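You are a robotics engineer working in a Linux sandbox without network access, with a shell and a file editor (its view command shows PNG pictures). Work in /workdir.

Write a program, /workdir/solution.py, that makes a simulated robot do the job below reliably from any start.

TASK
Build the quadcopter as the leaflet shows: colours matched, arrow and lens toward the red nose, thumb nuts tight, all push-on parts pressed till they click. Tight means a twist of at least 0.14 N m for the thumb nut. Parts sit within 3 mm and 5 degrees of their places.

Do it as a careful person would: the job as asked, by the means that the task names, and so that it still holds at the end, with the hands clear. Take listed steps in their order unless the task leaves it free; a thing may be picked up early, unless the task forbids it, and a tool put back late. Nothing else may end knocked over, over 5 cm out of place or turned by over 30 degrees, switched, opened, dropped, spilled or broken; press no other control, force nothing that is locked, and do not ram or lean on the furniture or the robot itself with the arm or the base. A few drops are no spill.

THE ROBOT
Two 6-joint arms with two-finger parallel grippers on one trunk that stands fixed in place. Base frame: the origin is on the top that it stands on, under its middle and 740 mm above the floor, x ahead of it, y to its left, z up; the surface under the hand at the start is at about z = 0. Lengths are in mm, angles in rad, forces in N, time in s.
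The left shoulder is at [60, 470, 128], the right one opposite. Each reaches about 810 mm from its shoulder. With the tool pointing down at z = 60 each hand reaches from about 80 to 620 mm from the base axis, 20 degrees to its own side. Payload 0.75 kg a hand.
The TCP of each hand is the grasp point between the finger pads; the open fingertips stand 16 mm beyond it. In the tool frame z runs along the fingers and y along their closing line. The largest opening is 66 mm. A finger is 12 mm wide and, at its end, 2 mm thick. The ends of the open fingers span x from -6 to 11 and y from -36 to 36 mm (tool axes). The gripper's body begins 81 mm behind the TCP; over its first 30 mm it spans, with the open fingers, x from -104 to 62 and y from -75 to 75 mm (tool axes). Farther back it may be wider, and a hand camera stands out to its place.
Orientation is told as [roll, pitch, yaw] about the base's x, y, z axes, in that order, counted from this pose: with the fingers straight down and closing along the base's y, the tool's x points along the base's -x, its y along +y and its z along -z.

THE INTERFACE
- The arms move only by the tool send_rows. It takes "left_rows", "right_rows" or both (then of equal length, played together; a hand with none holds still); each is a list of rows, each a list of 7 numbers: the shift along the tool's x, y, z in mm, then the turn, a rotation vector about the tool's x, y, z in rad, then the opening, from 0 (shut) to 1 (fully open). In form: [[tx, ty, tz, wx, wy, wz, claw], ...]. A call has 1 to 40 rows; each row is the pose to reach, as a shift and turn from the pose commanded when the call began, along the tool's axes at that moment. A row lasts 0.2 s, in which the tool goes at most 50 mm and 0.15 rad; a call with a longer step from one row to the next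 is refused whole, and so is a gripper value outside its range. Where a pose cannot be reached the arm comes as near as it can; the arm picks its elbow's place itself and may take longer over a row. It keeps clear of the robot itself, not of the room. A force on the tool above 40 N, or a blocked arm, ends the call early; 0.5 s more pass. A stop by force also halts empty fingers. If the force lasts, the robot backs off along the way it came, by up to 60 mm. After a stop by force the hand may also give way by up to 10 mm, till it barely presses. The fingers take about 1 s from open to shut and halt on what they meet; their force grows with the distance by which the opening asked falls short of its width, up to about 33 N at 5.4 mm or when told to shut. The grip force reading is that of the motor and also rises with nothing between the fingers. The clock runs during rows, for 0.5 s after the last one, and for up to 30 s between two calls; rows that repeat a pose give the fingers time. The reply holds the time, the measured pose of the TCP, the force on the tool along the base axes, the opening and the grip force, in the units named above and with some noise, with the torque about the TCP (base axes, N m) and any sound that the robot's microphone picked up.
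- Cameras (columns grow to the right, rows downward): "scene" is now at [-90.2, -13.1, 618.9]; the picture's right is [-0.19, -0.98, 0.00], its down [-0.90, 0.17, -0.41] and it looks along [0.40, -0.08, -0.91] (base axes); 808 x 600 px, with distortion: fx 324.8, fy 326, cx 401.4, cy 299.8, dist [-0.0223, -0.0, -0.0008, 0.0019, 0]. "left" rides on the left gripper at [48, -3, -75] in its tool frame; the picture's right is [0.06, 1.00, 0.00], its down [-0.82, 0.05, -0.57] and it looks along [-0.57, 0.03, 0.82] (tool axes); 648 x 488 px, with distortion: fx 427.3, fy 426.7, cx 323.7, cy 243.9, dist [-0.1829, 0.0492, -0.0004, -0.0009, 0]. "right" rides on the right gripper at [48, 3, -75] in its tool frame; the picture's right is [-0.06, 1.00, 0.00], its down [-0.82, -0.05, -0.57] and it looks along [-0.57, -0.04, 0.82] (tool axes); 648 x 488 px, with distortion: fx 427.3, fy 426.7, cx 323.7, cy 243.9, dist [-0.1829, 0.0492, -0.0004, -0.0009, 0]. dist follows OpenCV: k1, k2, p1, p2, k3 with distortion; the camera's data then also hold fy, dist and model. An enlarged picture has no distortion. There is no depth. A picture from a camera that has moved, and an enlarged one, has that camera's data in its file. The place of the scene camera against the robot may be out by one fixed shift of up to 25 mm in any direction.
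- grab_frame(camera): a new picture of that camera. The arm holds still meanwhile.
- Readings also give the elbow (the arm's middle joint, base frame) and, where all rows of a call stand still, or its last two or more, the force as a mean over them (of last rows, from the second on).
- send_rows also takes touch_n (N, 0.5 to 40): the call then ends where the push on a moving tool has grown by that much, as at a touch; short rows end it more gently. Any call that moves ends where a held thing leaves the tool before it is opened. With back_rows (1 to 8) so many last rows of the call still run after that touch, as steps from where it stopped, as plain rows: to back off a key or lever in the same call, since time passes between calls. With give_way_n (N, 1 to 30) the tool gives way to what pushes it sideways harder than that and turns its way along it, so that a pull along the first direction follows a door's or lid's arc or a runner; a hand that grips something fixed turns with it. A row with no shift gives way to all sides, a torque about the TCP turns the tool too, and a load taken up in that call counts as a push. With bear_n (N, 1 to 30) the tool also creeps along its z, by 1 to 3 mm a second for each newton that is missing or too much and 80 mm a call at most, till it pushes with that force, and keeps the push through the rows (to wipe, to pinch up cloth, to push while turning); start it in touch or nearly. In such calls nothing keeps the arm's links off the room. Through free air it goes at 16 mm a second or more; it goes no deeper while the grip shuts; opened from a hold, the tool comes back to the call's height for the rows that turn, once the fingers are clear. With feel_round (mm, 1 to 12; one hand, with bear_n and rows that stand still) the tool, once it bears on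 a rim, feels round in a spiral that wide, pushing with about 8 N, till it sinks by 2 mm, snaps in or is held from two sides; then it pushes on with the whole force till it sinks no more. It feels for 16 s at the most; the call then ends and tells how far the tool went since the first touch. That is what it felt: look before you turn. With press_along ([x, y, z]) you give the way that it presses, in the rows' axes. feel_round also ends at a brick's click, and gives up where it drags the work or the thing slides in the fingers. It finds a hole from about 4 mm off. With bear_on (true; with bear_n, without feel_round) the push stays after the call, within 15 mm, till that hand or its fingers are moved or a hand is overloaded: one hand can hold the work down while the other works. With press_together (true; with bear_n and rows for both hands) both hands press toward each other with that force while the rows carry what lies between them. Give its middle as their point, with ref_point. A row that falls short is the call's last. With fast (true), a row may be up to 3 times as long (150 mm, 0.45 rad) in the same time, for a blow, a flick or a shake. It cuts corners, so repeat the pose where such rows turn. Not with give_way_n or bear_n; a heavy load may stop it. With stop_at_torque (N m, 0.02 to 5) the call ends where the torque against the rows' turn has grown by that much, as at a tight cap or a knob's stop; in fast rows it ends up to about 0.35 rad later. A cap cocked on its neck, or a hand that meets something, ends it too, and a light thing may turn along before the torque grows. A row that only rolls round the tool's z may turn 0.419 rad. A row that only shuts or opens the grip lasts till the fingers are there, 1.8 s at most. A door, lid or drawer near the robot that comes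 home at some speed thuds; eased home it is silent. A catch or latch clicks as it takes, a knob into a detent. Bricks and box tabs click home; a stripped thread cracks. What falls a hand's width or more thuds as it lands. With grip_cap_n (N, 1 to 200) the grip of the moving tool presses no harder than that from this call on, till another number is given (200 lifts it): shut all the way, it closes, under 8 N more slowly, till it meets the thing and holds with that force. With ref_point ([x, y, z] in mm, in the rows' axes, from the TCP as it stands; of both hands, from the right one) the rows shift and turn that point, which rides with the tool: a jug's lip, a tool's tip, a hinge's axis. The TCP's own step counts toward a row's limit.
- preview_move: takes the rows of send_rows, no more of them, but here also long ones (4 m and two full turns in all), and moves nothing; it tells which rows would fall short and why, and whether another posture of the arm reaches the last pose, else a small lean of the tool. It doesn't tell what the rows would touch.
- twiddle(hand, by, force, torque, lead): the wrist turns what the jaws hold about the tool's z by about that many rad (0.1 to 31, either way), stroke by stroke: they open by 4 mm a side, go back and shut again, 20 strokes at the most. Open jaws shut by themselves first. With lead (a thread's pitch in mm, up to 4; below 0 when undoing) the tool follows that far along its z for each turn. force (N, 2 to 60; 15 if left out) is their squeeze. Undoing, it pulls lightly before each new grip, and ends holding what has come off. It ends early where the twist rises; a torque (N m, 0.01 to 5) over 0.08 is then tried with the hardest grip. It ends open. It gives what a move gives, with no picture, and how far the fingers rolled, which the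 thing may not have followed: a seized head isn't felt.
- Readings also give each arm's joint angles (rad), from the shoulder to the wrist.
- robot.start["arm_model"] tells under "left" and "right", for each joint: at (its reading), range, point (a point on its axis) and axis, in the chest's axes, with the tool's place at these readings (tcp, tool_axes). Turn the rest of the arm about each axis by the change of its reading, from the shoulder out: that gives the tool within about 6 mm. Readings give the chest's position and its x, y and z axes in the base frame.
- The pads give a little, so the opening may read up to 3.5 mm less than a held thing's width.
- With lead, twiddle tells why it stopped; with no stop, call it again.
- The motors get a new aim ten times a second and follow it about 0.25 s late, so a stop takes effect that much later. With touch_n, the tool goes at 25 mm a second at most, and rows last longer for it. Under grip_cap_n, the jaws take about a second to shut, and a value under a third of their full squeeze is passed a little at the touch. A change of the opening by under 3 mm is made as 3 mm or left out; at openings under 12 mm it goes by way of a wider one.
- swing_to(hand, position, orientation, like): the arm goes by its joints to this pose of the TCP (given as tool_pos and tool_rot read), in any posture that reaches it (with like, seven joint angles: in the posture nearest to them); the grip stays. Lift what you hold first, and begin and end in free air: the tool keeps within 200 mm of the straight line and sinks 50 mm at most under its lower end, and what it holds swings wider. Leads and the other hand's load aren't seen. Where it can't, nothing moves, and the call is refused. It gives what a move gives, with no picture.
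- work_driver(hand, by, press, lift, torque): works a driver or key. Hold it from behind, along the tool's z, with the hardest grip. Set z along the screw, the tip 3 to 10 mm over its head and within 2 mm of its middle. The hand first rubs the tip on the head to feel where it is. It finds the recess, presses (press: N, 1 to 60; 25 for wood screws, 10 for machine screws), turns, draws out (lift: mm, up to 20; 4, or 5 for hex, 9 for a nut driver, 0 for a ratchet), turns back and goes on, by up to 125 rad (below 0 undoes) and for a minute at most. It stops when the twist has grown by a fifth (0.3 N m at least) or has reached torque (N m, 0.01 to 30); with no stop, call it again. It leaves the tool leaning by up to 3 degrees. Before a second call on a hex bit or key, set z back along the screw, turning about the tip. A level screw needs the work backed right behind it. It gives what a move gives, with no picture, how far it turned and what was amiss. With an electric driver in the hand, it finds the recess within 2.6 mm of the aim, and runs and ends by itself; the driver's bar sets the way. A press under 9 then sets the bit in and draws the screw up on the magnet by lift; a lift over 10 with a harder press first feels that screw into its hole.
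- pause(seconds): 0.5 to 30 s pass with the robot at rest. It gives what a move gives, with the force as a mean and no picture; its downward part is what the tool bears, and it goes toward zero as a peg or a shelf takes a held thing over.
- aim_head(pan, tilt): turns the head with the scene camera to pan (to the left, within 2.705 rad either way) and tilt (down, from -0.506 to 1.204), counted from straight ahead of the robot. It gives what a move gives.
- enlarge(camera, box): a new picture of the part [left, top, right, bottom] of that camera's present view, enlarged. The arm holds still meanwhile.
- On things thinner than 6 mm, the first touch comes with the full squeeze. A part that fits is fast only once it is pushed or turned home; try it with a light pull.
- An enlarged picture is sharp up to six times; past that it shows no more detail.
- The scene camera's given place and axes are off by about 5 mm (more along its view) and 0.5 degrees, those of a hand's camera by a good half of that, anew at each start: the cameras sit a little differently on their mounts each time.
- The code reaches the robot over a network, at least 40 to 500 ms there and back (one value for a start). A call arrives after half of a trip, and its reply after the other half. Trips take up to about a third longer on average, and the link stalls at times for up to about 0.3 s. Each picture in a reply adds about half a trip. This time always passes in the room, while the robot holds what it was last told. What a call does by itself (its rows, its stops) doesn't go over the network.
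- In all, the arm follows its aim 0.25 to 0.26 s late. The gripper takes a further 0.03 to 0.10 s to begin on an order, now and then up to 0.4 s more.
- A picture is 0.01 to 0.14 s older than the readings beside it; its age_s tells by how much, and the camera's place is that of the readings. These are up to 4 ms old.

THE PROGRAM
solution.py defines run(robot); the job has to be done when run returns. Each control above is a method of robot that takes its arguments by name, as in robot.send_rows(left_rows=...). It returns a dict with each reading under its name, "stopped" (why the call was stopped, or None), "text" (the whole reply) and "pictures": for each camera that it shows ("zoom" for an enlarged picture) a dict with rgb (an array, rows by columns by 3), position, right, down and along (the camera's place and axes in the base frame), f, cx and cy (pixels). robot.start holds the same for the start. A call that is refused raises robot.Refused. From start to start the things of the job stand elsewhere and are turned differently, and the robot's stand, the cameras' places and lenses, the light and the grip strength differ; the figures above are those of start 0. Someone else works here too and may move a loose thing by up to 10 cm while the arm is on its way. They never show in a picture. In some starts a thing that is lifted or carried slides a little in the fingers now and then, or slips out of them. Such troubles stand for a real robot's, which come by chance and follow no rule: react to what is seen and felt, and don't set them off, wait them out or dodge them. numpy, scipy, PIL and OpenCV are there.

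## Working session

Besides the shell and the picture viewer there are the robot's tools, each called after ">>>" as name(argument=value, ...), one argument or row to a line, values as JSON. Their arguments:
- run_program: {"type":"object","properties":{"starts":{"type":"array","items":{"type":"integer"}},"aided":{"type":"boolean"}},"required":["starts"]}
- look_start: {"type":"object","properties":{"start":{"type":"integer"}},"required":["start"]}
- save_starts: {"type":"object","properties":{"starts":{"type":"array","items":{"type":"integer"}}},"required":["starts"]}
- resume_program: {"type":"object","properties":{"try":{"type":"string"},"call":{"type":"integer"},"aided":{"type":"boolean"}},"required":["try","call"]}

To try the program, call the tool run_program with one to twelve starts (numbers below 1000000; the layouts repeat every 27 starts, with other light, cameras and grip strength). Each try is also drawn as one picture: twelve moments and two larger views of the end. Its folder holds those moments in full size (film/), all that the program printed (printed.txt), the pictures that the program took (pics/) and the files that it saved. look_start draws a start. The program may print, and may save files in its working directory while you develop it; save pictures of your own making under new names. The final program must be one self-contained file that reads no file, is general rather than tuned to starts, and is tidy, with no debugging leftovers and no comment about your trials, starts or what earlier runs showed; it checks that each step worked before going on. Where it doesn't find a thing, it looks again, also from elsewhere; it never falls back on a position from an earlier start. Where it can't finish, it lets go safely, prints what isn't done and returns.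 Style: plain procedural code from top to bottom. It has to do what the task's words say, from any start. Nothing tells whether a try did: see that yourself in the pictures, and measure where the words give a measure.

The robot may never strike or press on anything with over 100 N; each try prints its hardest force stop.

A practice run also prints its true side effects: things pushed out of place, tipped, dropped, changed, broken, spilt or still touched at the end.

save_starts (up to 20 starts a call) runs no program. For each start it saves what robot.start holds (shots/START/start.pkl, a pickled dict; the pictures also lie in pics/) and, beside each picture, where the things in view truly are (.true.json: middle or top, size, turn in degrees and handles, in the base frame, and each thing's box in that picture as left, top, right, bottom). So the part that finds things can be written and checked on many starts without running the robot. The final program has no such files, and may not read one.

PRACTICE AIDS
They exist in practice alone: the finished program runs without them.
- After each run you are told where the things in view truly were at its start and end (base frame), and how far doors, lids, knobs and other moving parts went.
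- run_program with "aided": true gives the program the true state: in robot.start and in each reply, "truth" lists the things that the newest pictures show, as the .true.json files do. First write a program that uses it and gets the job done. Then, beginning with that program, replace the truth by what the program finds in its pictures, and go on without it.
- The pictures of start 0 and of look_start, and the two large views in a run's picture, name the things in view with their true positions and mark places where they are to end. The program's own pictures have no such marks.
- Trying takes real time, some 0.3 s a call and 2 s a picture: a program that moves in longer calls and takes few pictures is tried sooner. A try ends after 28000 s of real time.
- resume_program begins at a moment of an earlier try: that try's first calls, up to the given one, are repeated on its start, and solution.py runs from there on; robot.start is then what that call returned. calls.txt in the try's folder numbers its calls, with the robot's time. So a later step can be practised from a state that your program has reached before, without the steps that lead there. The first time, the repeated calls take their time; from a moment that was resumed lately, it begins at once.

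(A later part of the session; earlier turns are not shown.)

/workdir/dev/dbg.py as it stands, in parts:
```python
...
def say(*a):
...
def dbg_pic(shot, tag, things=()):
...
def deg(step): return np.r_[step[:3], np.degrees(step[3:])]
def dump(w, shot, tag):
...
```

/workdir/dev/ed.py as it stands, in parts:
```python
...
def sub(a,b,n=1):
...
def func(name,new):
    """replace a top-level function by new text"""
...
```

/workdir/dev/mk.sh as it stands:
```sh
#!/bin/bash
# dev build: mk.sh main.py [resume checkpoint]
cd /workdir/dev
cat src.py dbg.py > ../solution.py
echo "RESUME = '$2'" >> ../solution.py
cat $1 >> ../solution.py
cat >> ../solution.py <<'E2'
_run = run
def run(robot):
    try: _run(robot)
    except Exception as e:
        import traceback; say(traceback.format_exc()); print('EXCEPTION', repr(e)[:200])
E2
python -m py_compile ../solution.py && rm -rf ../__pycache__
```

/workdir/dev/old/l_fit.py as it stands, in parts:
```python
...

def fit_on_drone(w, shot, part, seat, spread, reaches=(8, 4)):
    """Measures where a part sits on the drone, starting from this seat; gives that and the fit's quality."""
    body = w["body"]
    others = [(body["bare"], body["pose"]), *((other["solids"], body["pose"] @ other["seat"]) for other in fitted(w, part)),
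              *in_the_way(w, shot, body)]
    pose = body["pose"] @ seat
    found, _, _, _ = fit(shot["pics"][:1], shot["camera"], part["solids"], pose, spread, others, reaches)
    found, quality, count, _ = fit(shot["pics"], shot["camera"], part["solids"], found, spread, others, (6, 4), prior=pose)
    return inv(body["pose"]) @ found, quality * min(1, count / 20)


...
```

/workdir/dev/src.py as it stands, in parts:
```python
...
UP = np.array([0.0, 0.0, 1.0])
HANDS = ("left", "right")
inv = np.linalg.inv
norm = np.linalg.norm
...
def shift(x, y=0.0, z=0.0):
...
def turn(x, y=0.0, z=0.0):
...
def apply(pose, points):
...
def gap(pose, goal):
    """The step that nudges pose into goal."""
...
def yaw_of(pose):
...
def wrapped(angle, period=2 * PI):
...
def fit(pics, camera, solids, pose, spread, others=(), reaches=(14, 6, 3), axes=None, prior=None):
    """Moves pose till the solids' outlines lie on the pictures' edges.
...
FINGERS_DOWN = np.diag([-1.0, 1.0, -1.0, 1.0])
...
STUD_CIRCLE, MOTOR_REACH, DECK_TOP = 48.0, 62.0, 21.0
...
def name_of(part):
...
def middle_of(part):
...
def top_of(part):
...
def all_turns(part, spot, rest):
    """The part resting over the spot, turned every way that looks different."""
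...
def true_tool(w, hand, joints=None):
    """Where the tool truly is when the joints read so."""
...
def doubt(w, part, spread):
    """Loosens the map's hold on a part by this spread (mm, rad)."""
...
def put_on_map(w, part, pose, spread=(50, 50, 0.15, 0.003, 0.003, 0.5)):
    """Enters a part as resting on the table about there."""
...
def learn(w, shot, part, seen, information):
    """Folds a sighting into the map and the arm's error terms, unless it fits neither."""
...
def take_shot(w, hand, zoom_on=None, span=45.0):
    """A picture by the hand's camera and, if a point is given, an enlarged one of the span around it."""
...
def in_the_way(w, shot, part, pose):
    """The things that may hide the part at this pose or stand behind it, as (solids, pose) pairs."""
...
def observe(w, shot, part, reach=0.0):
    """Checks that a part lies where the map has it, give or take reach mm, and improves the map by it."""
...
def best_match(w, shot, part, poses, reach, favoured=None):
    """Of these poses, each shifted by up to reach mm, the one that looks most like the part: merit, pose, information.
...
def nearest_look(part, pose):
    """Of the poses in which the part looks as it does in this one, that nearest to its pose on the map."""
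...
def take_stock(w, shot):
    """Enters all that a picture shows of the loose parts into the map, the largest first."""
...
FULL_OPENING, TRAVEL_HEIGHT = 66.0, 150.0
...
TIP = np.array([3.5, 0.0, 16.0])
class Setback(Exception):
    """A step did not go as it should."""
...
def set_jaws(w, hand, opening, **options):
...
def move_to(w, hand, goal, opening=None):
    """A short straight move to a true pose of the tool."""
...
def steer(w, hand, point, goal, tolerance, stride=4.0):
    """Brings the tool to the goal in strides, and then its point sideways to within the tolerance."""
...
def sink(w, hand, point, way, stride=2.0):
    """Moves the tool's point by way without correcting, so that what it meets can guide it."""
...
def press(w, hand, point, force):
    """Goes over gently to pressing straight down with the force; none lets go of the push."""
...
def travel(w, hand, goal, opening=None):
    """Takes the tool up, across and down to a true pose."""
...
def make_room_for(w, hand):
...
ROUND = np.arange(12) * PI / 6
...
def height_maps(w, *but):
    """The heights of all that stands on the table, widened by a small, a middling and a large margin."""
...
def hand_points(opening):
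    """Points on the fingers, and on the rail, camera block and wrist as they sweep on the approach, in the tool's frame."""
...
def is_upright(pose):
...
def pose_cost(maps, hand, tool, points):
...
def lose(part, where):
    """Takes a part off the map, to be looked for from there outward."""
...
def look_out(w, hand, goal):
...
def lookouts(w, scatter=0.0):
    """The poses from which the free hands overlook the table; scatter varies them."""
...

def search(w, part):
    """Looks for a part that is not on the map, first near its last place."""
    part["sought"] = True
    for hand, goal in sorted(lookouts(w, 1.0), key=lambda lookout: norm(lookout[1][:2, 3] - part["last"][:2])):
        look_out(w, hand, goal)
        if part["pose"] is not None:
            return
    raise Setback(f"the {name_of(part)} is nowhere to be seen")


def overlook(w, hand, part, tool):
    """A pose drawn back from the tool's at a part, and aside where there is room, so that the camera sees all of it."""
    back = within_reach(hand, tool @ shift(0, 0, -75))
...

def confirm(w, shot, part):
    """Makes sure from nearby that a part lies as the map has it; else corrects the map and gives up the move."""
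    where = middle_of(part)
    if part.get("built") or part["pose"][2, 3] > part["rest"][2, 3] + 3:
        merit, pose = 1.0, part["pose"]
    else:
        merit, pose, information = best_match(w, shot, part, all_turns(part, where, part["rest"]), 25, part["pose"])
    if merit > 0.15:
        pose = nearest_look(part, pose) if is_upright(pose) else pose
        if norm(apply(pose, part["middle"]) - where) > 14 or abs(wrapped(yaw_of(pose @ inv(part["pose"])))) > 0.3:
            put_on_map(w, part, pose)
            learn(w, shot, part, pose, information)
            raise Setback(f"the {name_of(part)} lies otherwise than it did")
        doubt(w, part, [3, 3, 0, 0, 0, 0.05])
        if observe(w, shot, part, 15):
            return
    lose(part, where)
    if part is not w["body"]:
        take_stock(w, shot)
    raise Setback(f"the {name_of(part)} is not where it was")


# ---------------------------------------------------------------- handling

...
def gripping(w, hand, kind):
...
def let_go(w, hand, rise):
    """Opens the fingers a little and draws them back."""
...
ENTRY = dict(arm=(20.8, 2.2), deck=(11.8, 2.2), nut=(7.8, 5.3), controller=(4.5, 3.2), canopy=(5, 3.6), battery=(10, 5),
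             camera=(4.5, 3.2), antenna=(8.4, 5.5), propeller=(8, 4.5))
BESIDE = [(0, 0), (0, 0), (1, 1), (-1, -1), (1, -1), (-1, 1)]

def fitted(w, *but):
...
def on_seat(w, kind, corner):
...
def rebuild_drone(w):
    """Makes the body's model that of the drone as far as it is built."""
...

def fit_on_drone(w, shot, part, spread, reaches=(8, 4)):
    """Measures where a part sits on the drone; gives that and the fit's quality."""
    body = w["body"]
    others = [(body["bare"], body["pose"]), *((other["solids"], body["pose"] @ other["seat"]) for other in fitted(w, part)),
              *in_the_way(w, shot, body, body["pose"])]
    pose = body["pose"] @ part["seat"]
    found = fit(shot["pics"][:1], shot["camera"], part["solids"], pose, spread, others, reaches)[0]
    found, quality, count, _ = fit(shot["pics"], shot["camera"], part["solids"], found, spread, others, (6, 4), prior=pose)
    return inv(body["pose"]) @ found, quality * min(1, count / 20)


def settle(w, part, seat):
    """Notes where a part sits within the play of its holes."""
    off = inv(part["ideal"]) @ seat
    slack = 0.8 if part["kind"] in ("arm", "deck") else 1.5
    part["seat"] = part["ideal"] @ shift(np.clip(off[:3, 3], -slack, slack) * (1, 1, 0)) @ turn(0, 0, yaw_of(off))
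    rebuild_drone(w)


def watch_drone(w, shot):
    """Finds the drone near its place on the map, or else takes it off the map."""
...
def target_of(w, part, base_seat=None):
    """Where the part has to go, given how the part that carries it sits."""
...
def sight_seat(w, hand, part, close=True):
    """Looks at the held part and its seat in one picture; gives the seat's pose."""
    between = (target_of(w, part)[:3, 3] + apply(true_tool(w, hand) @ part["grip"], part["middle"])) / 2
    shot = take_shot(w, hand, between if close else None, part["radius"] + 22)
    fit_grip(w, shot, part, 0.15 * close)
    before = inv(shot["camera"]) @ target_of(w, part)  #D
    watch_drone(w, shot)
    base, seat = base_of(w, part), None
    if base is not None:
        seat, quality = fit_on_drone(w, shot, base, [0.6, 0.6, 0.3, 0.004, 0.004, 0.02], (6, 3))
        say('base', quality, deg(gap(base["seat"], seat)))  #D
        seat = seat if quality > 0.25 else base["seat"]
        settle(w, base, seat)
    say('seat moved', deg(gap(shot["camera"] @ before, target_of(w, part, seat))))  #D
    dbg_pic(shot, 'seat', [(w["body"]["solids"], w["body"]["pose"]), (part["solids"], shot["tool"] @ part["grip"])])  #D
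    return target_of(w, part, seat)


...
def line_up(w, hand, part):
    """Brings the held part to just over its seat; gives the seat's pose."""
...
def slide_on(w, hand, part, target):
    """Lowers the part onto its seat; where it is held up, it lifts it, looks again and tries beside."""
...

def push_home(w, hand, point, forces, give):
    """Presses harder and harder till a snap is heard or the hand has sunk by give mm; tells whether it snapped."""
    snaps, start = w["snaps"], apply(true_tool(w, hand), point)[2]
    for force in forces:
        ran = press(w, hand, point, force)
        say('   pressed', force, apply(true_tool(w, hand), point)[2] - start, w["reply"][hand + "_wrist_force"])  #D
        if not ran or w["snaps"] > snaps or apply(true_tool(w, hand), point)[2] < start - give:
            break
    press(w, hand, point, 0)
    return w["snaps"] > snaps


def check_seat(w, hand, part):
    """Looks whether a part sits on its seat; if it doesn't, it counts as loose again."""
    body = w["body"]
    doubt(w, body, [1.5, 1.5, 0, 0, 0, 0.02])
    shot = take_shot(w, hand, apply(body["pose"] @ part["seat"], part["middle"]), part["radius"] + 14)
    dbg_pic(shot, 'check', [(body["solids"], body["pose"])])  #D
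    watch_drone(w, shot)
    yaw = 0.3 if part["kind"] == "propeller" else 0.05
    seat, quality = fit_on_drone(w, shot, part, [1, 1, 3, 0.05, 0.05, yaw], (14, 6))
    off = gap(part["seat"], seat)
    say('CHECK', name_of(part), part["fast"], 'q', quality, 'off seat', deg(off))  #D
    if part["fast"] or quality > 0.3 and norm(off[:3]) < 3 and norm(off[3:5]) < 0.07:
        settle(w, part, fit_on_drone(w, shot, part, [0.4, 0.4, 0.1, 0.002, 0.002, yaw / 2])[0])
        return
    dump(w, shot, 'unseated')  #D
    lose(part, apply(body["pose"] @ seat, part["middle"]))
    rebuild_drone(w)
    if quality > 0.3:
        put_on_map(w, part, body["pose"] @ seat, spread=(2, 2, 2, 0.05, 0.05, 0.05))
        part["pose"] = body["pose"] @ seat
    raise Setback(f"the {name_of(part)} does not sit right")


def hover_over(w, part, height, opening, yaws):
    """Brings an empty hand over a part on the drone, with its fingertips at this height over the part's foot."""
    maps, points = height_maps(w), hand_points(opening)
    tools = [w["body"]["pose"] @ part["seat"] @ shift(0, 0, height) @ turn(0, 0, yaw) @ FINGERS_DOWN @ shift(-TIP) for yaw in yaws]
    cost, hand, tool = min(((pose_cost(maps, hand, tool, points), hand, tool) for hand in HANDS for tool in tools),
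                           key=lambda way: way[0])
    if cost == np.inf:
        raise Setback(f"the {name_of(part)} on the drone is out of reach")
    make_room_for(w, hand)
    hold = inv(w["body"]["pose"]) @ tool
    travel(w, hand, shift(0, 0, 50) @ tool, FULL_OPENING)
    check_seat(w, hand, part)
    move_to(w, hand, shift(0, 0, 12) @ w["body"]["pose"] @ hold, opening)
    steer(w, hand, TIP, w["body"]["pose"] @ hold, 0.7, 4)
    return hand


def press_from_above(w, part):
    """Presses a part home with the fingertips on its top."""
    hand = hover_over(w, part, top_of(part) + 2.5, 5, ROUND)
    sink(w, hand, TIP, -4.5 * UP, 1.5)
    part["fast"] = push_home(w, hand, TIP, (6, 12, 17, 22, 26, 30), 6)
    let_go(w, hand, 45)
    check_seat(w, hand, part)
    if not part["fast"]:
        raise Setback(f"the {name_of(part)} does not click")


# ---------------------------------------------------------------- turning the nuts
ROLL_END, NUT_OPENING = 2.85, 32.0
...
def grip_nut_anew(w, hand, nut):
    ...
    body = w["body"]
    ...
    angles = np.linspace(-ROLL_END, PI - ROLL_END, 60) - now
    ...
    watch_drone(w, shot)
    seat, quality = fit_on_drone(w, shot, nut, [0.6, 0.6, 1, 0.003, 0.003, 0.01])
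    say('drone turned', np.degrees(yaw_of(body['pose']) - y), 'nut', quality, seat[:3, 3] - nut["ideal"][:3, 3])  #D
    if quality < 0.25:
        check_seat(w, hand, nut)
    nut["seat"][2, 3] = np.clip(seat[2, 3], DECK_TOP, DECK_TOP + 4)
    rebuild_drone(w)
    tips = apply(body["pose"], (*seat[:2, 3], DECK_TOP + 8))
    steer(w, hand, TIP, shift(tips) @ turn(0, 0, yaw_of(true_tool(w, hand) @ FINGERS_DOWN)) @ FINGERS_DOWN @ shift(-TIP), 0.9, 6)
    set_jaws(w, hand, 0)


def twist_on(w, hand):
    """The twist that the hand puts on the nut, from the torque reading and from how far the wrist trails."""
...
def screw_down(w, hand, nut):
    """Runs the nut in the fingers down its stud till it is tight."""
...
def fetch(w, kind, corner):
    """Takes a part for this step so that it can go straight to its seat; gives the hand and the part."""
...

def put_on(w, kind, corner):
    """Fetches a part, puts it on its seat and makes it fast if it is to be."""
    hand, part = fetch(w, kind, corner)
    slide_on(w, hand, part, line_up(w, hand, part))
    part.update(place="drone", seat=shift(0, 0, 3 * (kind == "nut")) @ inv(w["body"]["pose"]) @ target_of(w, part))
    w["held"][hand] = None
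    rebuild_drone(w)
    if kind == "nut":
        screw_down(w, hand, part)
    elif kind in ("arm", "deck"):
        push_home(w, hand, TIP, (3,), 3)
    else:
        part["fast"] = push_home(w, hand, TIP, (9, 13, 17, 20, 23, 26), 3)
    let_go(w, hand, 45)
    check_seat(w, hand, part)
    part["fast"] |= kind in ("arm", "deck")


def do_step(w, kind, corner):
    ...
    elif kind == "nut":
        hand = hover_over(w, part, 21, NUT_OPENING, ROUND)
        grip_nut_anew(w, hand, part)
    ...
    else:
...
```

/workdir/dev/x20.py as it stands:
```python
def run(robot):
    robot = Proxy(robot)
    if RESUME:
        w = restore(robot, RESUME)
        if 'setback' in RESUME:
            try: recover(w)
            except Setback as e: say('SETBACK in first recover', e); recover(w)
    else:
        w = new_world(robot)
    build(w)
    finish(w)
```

```bash
cd /workdir/dev; python - <<'E'
from ed import *
func('fit_on_drone','''def fit_on_drone(w, shot, part, seat, spread, reaches=(8, 4)):
    """Measures where a part sits on the drone, starting from this seat; gives that and the fit's quality."""
    body = w["body"]
    others = [(body["bare"], body["pose"]), *((other["solids"], body["pose"] @ other["seat"]) for other in fitted(w, part)),
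              *in_the_way(w, shot, body, body["pose"])]
    pose = body["pose"] @ seat
    found = fit(shot["pics"][:1], shot["camera"], part["solids"], pose, spread, others, reaches)[0]
    found, quality, count, _ = fit(shot["pics"], shot["camera"], part["solids"], found, spread, others, (6, 4), prior=pose)
    return inv(body["pose"]) @ found, quality * min(1, count / 20)
''')
func('settle','''def settle(w, part, seat):
    """Notes where a part sits within the play of its holes, and how high while it is not yet home."""
    off, laid_on = inv(part["ideal"]) @ seat, part["kind"] in LAID_ON
    slack, height = 0.8 if laid_on else 1.5, 0 if laid_on or part["fast"] else max(off[2, 3], 0)
    part["seat"] = part["ideal"] @ shift(*np.clip(off[:2, 3], -slack, slack), height) @ turn(0, 0, yaw_of(off))
    rebuild_drone(w)
''')
sub('''BESIDE = [''','''LAID_ON = ("arm", "deck")
BESIDE = [''')
sub('''fit_on_drone(w, shot, base, [0.6''','''fit_on_drone(w, shot, base, base["seat"], [0.6''')
func('push_home','''def push_home(w, hand, forces, give, snaps):
    """Presses harder and harder till more snaps have been heard or the hand has sunk by give mm; tells if it snapped."""
    start = apply(true_tool(w, hand), TIP)[2]
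    for force in forces:
        ran = press(w, hand, TIP, force)
        say('   pressed', force, apply(true_tool(w, hand), TIP)[2] - start, w["reply"][hand + "_wrist_force"])  #D
        if not ran or w["snaps"] > snaps or apply(true_tool(w, hand), TIP)[2] < start - give:
            break
    press(w, hand, TIP, 0)
    return w["snaps"] > snaps
''')
func('check_seat','''def loosen(w, part):
    """Counts a part that lies on the drone as loose again, so that it is taken off and put on anew."""
    pose = w["body"]["pose"] @ part["seat"]
    lose(part, apply(pose, part["middle"]))
    rebuild_drone(w)
    put_on_map(w, part, pose, spread=(2, 2, 2, 0.05, 0.05, 0.05))
    part["pose"] = pose


def check_seat(w, hand, part):
    """Looks whether a part sits on its seat, or on the way into it; if it doesn't, it counts as loose again."""
    body, kind = w["body"], part["kind"]
    doubt(w, body, [1.5, 1.5, 0, 0, 0, 0.02])
    shot = take_shot(w, hand, apply(body["pose"] @ part["seat"], part["middle"]), part["radius"] + 14)
    dbg_pic(shot, 'check', [(body["solids"], body["pose"])])  #D
    watch_drone(w, shot)
    home, yaw = shift(0, 0, part["ideal"][2, 3] - part["seat"][2, 3]) @ part["seat"], 0.3 if kind == "propeller" else 0.05
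    fits = [fit_on_drone(w, shot, part, shift(0, 0, height) @ home, [1, 1, 3, 0.05, 0.05, yaw], (14, 6))
            for height in (0, 3, 6)[:1 if part["fast"] else 3]]
    seat, quality = max(fits, key=lambda found: found[1] * (1.15 if found is fits[0] else 1))
    off = gap(home, seat)
    say('CHECK', name_of(part), part["fast"], 'q', quality, 'off seat', deg(off))  #D
    height, tilt = (2.7, 0.07) if kind in LAID_ON else (ENTRY[kind][1] + 2.5, 0.12)
    if part["fast"] or quality > 0.3 and norm(off[:2]) < 2.7 and off[2] < height and norm(off[3:5]) < tilt:
        start = home if part["fast"] or kind in LAID_ON else shift(0, 0, off[2]) @ home
        settle(w, part, fit_on_drone(w, shot, part, start, [0.4, 0.4, 0.1, 0.002, 0.002, yaw / 2])[0])
        return
    dump(w, shot, 'unseated')  #D
    part["seat"] = seat
    loosen(w, part)
    if quality < 0.3:
        lose(part, part["last"])
    raise Setback(f"the {name_of(part)} does not sit right")
''')
func('hover_over','''def hover_over(w, part, height, opening):
    """Brings an empty hand over a part on the drone, with its fingertips at this height over the part's foot."""
    body, maps, points = w["body"], height_maps(w), hand_points(opening)
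    ways = [(hand, shift(0, 0, height) @ turn(0, 0, yaw) @ FINGERS_DOWN @ shift(-TIP)) for hand in HANDS for yaw in ROUND]
    costs = [pose_cost(maps, hand, body["pose"] @ part["seat"] @ hold, points) for hand, hold in ways]
    if min(costs) == np.inf:
        raise Setback(f"the {name_of(part)} on the drone is out of reach")
    hand, hold = ways[np.argmin(costs)]
    make_room_for(w, hand)
    travel(w, hand, shift(0, 0, 50) @ body["pose"] @ part["seat"] @ hold, FULL_OPENING)
    check_seat(w, hand, part)
    move_to(w, hand, shift(0, 0, 12) @ body["pose"] @ part["seat"] @ hold, opening)
    steer(w, hand, TIP, body["pose"] @ part["seat"] @ hold, 0.7, 4)
    return hand
''')
func('press_from_above','''def press_from_above(w, part):
    """Presses a part home with the fingertips on its top; if it will not click, it is to be put on anew."""
    hand, snaps = hover_over(w, part, top_of(part) + 2.5, 5), w["snaps"]
    sink(w, hand, TIP, -4.5 * UP, 1.5)
    part["fast"] = push_home(w, hand, (6, 12, 17, 22, 26, 30), 7, snaps)
    let_go(w, hand, 45)
    check_seat(w, hand, part)
    if not part["fast"]:
        loosen(w, part)
        raise Setback(f"the {name_of(part)} does not click")
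''')
sub('''    seat, quality = fit_on_drone(w, shot, nut, [0.6, 0.6, 1, 0.003, 0.003, 0.01])''','''    seat, quality = fit_on_drone(w, shot, nut, nut["seat"], [0.6, 0.6, 1, 0.003, 0.003, 0.01])''')
sub('''    if quality < 0.25:
        check_seat(w, hand, nut)
    nut["seat"][2, 3] = np.clip(seat[2, 3], DECK_TOP, DECK_TOP + 4)
    rebuild_drone(w)
    tips = apply(body["pose"], (*seat[:2, 3], DECK_TOP + 8))
''','''    if quality > 0.25:
        settle(w, nut, seat)
    else:
        check_seat(w, hand, nut)
    tips = apply(body["pose"], (*nut["seat"][:2, 3], DECK_TOP + 8))
''')
func('put_on','''def put_on(w, kind, corner):
    """Fetches a part, puts it on its seat and makes it fast if it is to be."""
    (hand, part), snaps = fetch(w, kind, corner), w["snaps"]
    slide_on(w, hand, part, line_up(w, hand, part))
    part.update(place="drone", seat=shift(0, 0, 4.5 * (kind == "nut")) @ inv(w["body"]["pose"]) @ target_of(w, part))
    w["held"][hand] = None
    rebuild_drone(w)
    if kind == "nut":
        screw_down(w, hand, part)
    elif kind in LAID_ON:
        push_home(w, hand, (3,), 3, snaps)
    else:
        part["fast"] = push_home(w, hand, (9, 13, 17, 20, 23, 26), 4, snaps)
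    let_go(w, hand, 45)
    check_seat(w, hand, part)
    part["fast"] |= kind in LAID_ON
''')
sub('''hover_over(w, part, 21, NUT_OPENING, ROUND)''','''hover_over(w, part, 19, NUT_OPENING)''')
sub('''    elif kind in ("arm", "deck"):
        hover_over(w, part, 50, FULL_OPENING, ROUND)''','''    elif kind in LAID_ON:
        hover_over(w, part, 50, FULL_OPENING)''')
func('search','''def search(w, part):
    """Looks for a part that is not on the map, first near its last place; failing that, it may be on its seat."""
    part["sought"] = True
    for hand, goal in sorted(lookouts(w, 1.0), key=lambda lookout: norm(lookout[1][:2, 3] - part["last"][:2])):
        look_out(w, hand, goal)
        if part["pose"] is not None:
            return
    if "ideal" in part and on_seat(w, part["kind"], part["corner"]) is None:
        part.update(place="drone", seat=part["ideal"])
        rebuild_drone(w)
    raise Setback(f"the {name_of(part)} is not to be seen on the table")
''')
func('confirm','''def confirm(w, shot, part):
    """Makes sure from nearby that a part lies as the map has it; else corrects the map and gives up the move."""
    where, raised = middle_of(part), part["pose"][2, 3] > part["rest"][2, 3] + 3
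    merit, pose = 1.0, part["pose"]
    if not raised and not part.get("built"):
        merit, pose, information = best_match(w, shot, part, all_turns(part, where, part["rest"]), 25, part["pose"])
    if merit > 0.15:
        pose = nearest_look(part, pose) if is_upright(pose) else pose
        if norm(apply(pose, part["middle"]) - where) > 14 or abs(wrapped(yaw_of(pose @ inv(part["pose"])))) > 0.3:
            put_on_map(w, part, pose)
            learn(w, shot, part, pose, information)
            raise Setback(f"the {name_of(part)} lies otherwise than it did")
        if raised:
            observe(w, shot, w["body"])
        else:
            doubt(w, part, [3, 3, 0, 0, 0, 0.05])
        if observe(w, shot, part, 0 if raised else 15):
            return
    lose(part, where)
    if part is not w["body"]:
        take_stock(w, shot)
    raise Setback(f"the {name_of(part)} is not where it was")
''')
E
grep -n "push_home\|hover_over\|fit_on_drone" src.py | grep -v def; ./mk.sh x20.py
```

```text
1659:        seat, quality = fit_on_drone(w, shot, base, base["seat"], [0.6, 0.6, 0.3, 0.004, 0.004, 0.02], (6, 3))
1793:    fits = [fit_on_drone(w, shot, part, shift(0, 0, height) @ home, [1, 1, 3, 0.05, 0.05, yaw], (14, 6))
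1801:        settle(w, part, fit_on_drone(w, shot, part, start, [0.4, 0.4, 0.1, 0.002, 0.002, yaw / 2])[0])
1829:    hand, snaps = hover_over(w, part, top_of(part) + 2.5, 5), w["snaps"]
1831:    part["fast"] = push_home(w, hand, (6, 12, 17, 22, 26, 30), 7, snaps)
1863:    seat, quality = fit_on_drone(w, shot, nut, nut["seat"], [0.6, 0.6, 1, 0.003, 0.003, 0.01])
1994:        push_home(w, hand, (3,), 3, snaps)
1996:        part["fast"] = push_home(w, hand, (9, 13, 17, 20, 23, 26), 4, snaps)
2014:        hand = hover_over(w, part, 19, NUT_OPENING)
2019:        hover_over(w, part, 50, FULL_OPENING)
```

```bash
cd /workdir/dev; python - <<'E'
from ed import *
sub('''norm(off[:2]) < 2.7 and off[2] < height and''','''norm(off[:2]) < 2.7 and -2.7 < off[2] < height and''')
sub('''@ FINGERS_DOWN @ shift(-TIP), 0.9, 6)
    set_jaws(w, hand, 0)
''','''@ FINGERS_DOWN @ shift(-TIP), 0.9, 6)
    set_jaws(w, hand, 0)
    if not gripping(w, hand, "nut"):
        raise Setback("the fingers missed the nut on its stud")
''')
E
./mk.sh x20.py
```

```text
(no output)
```

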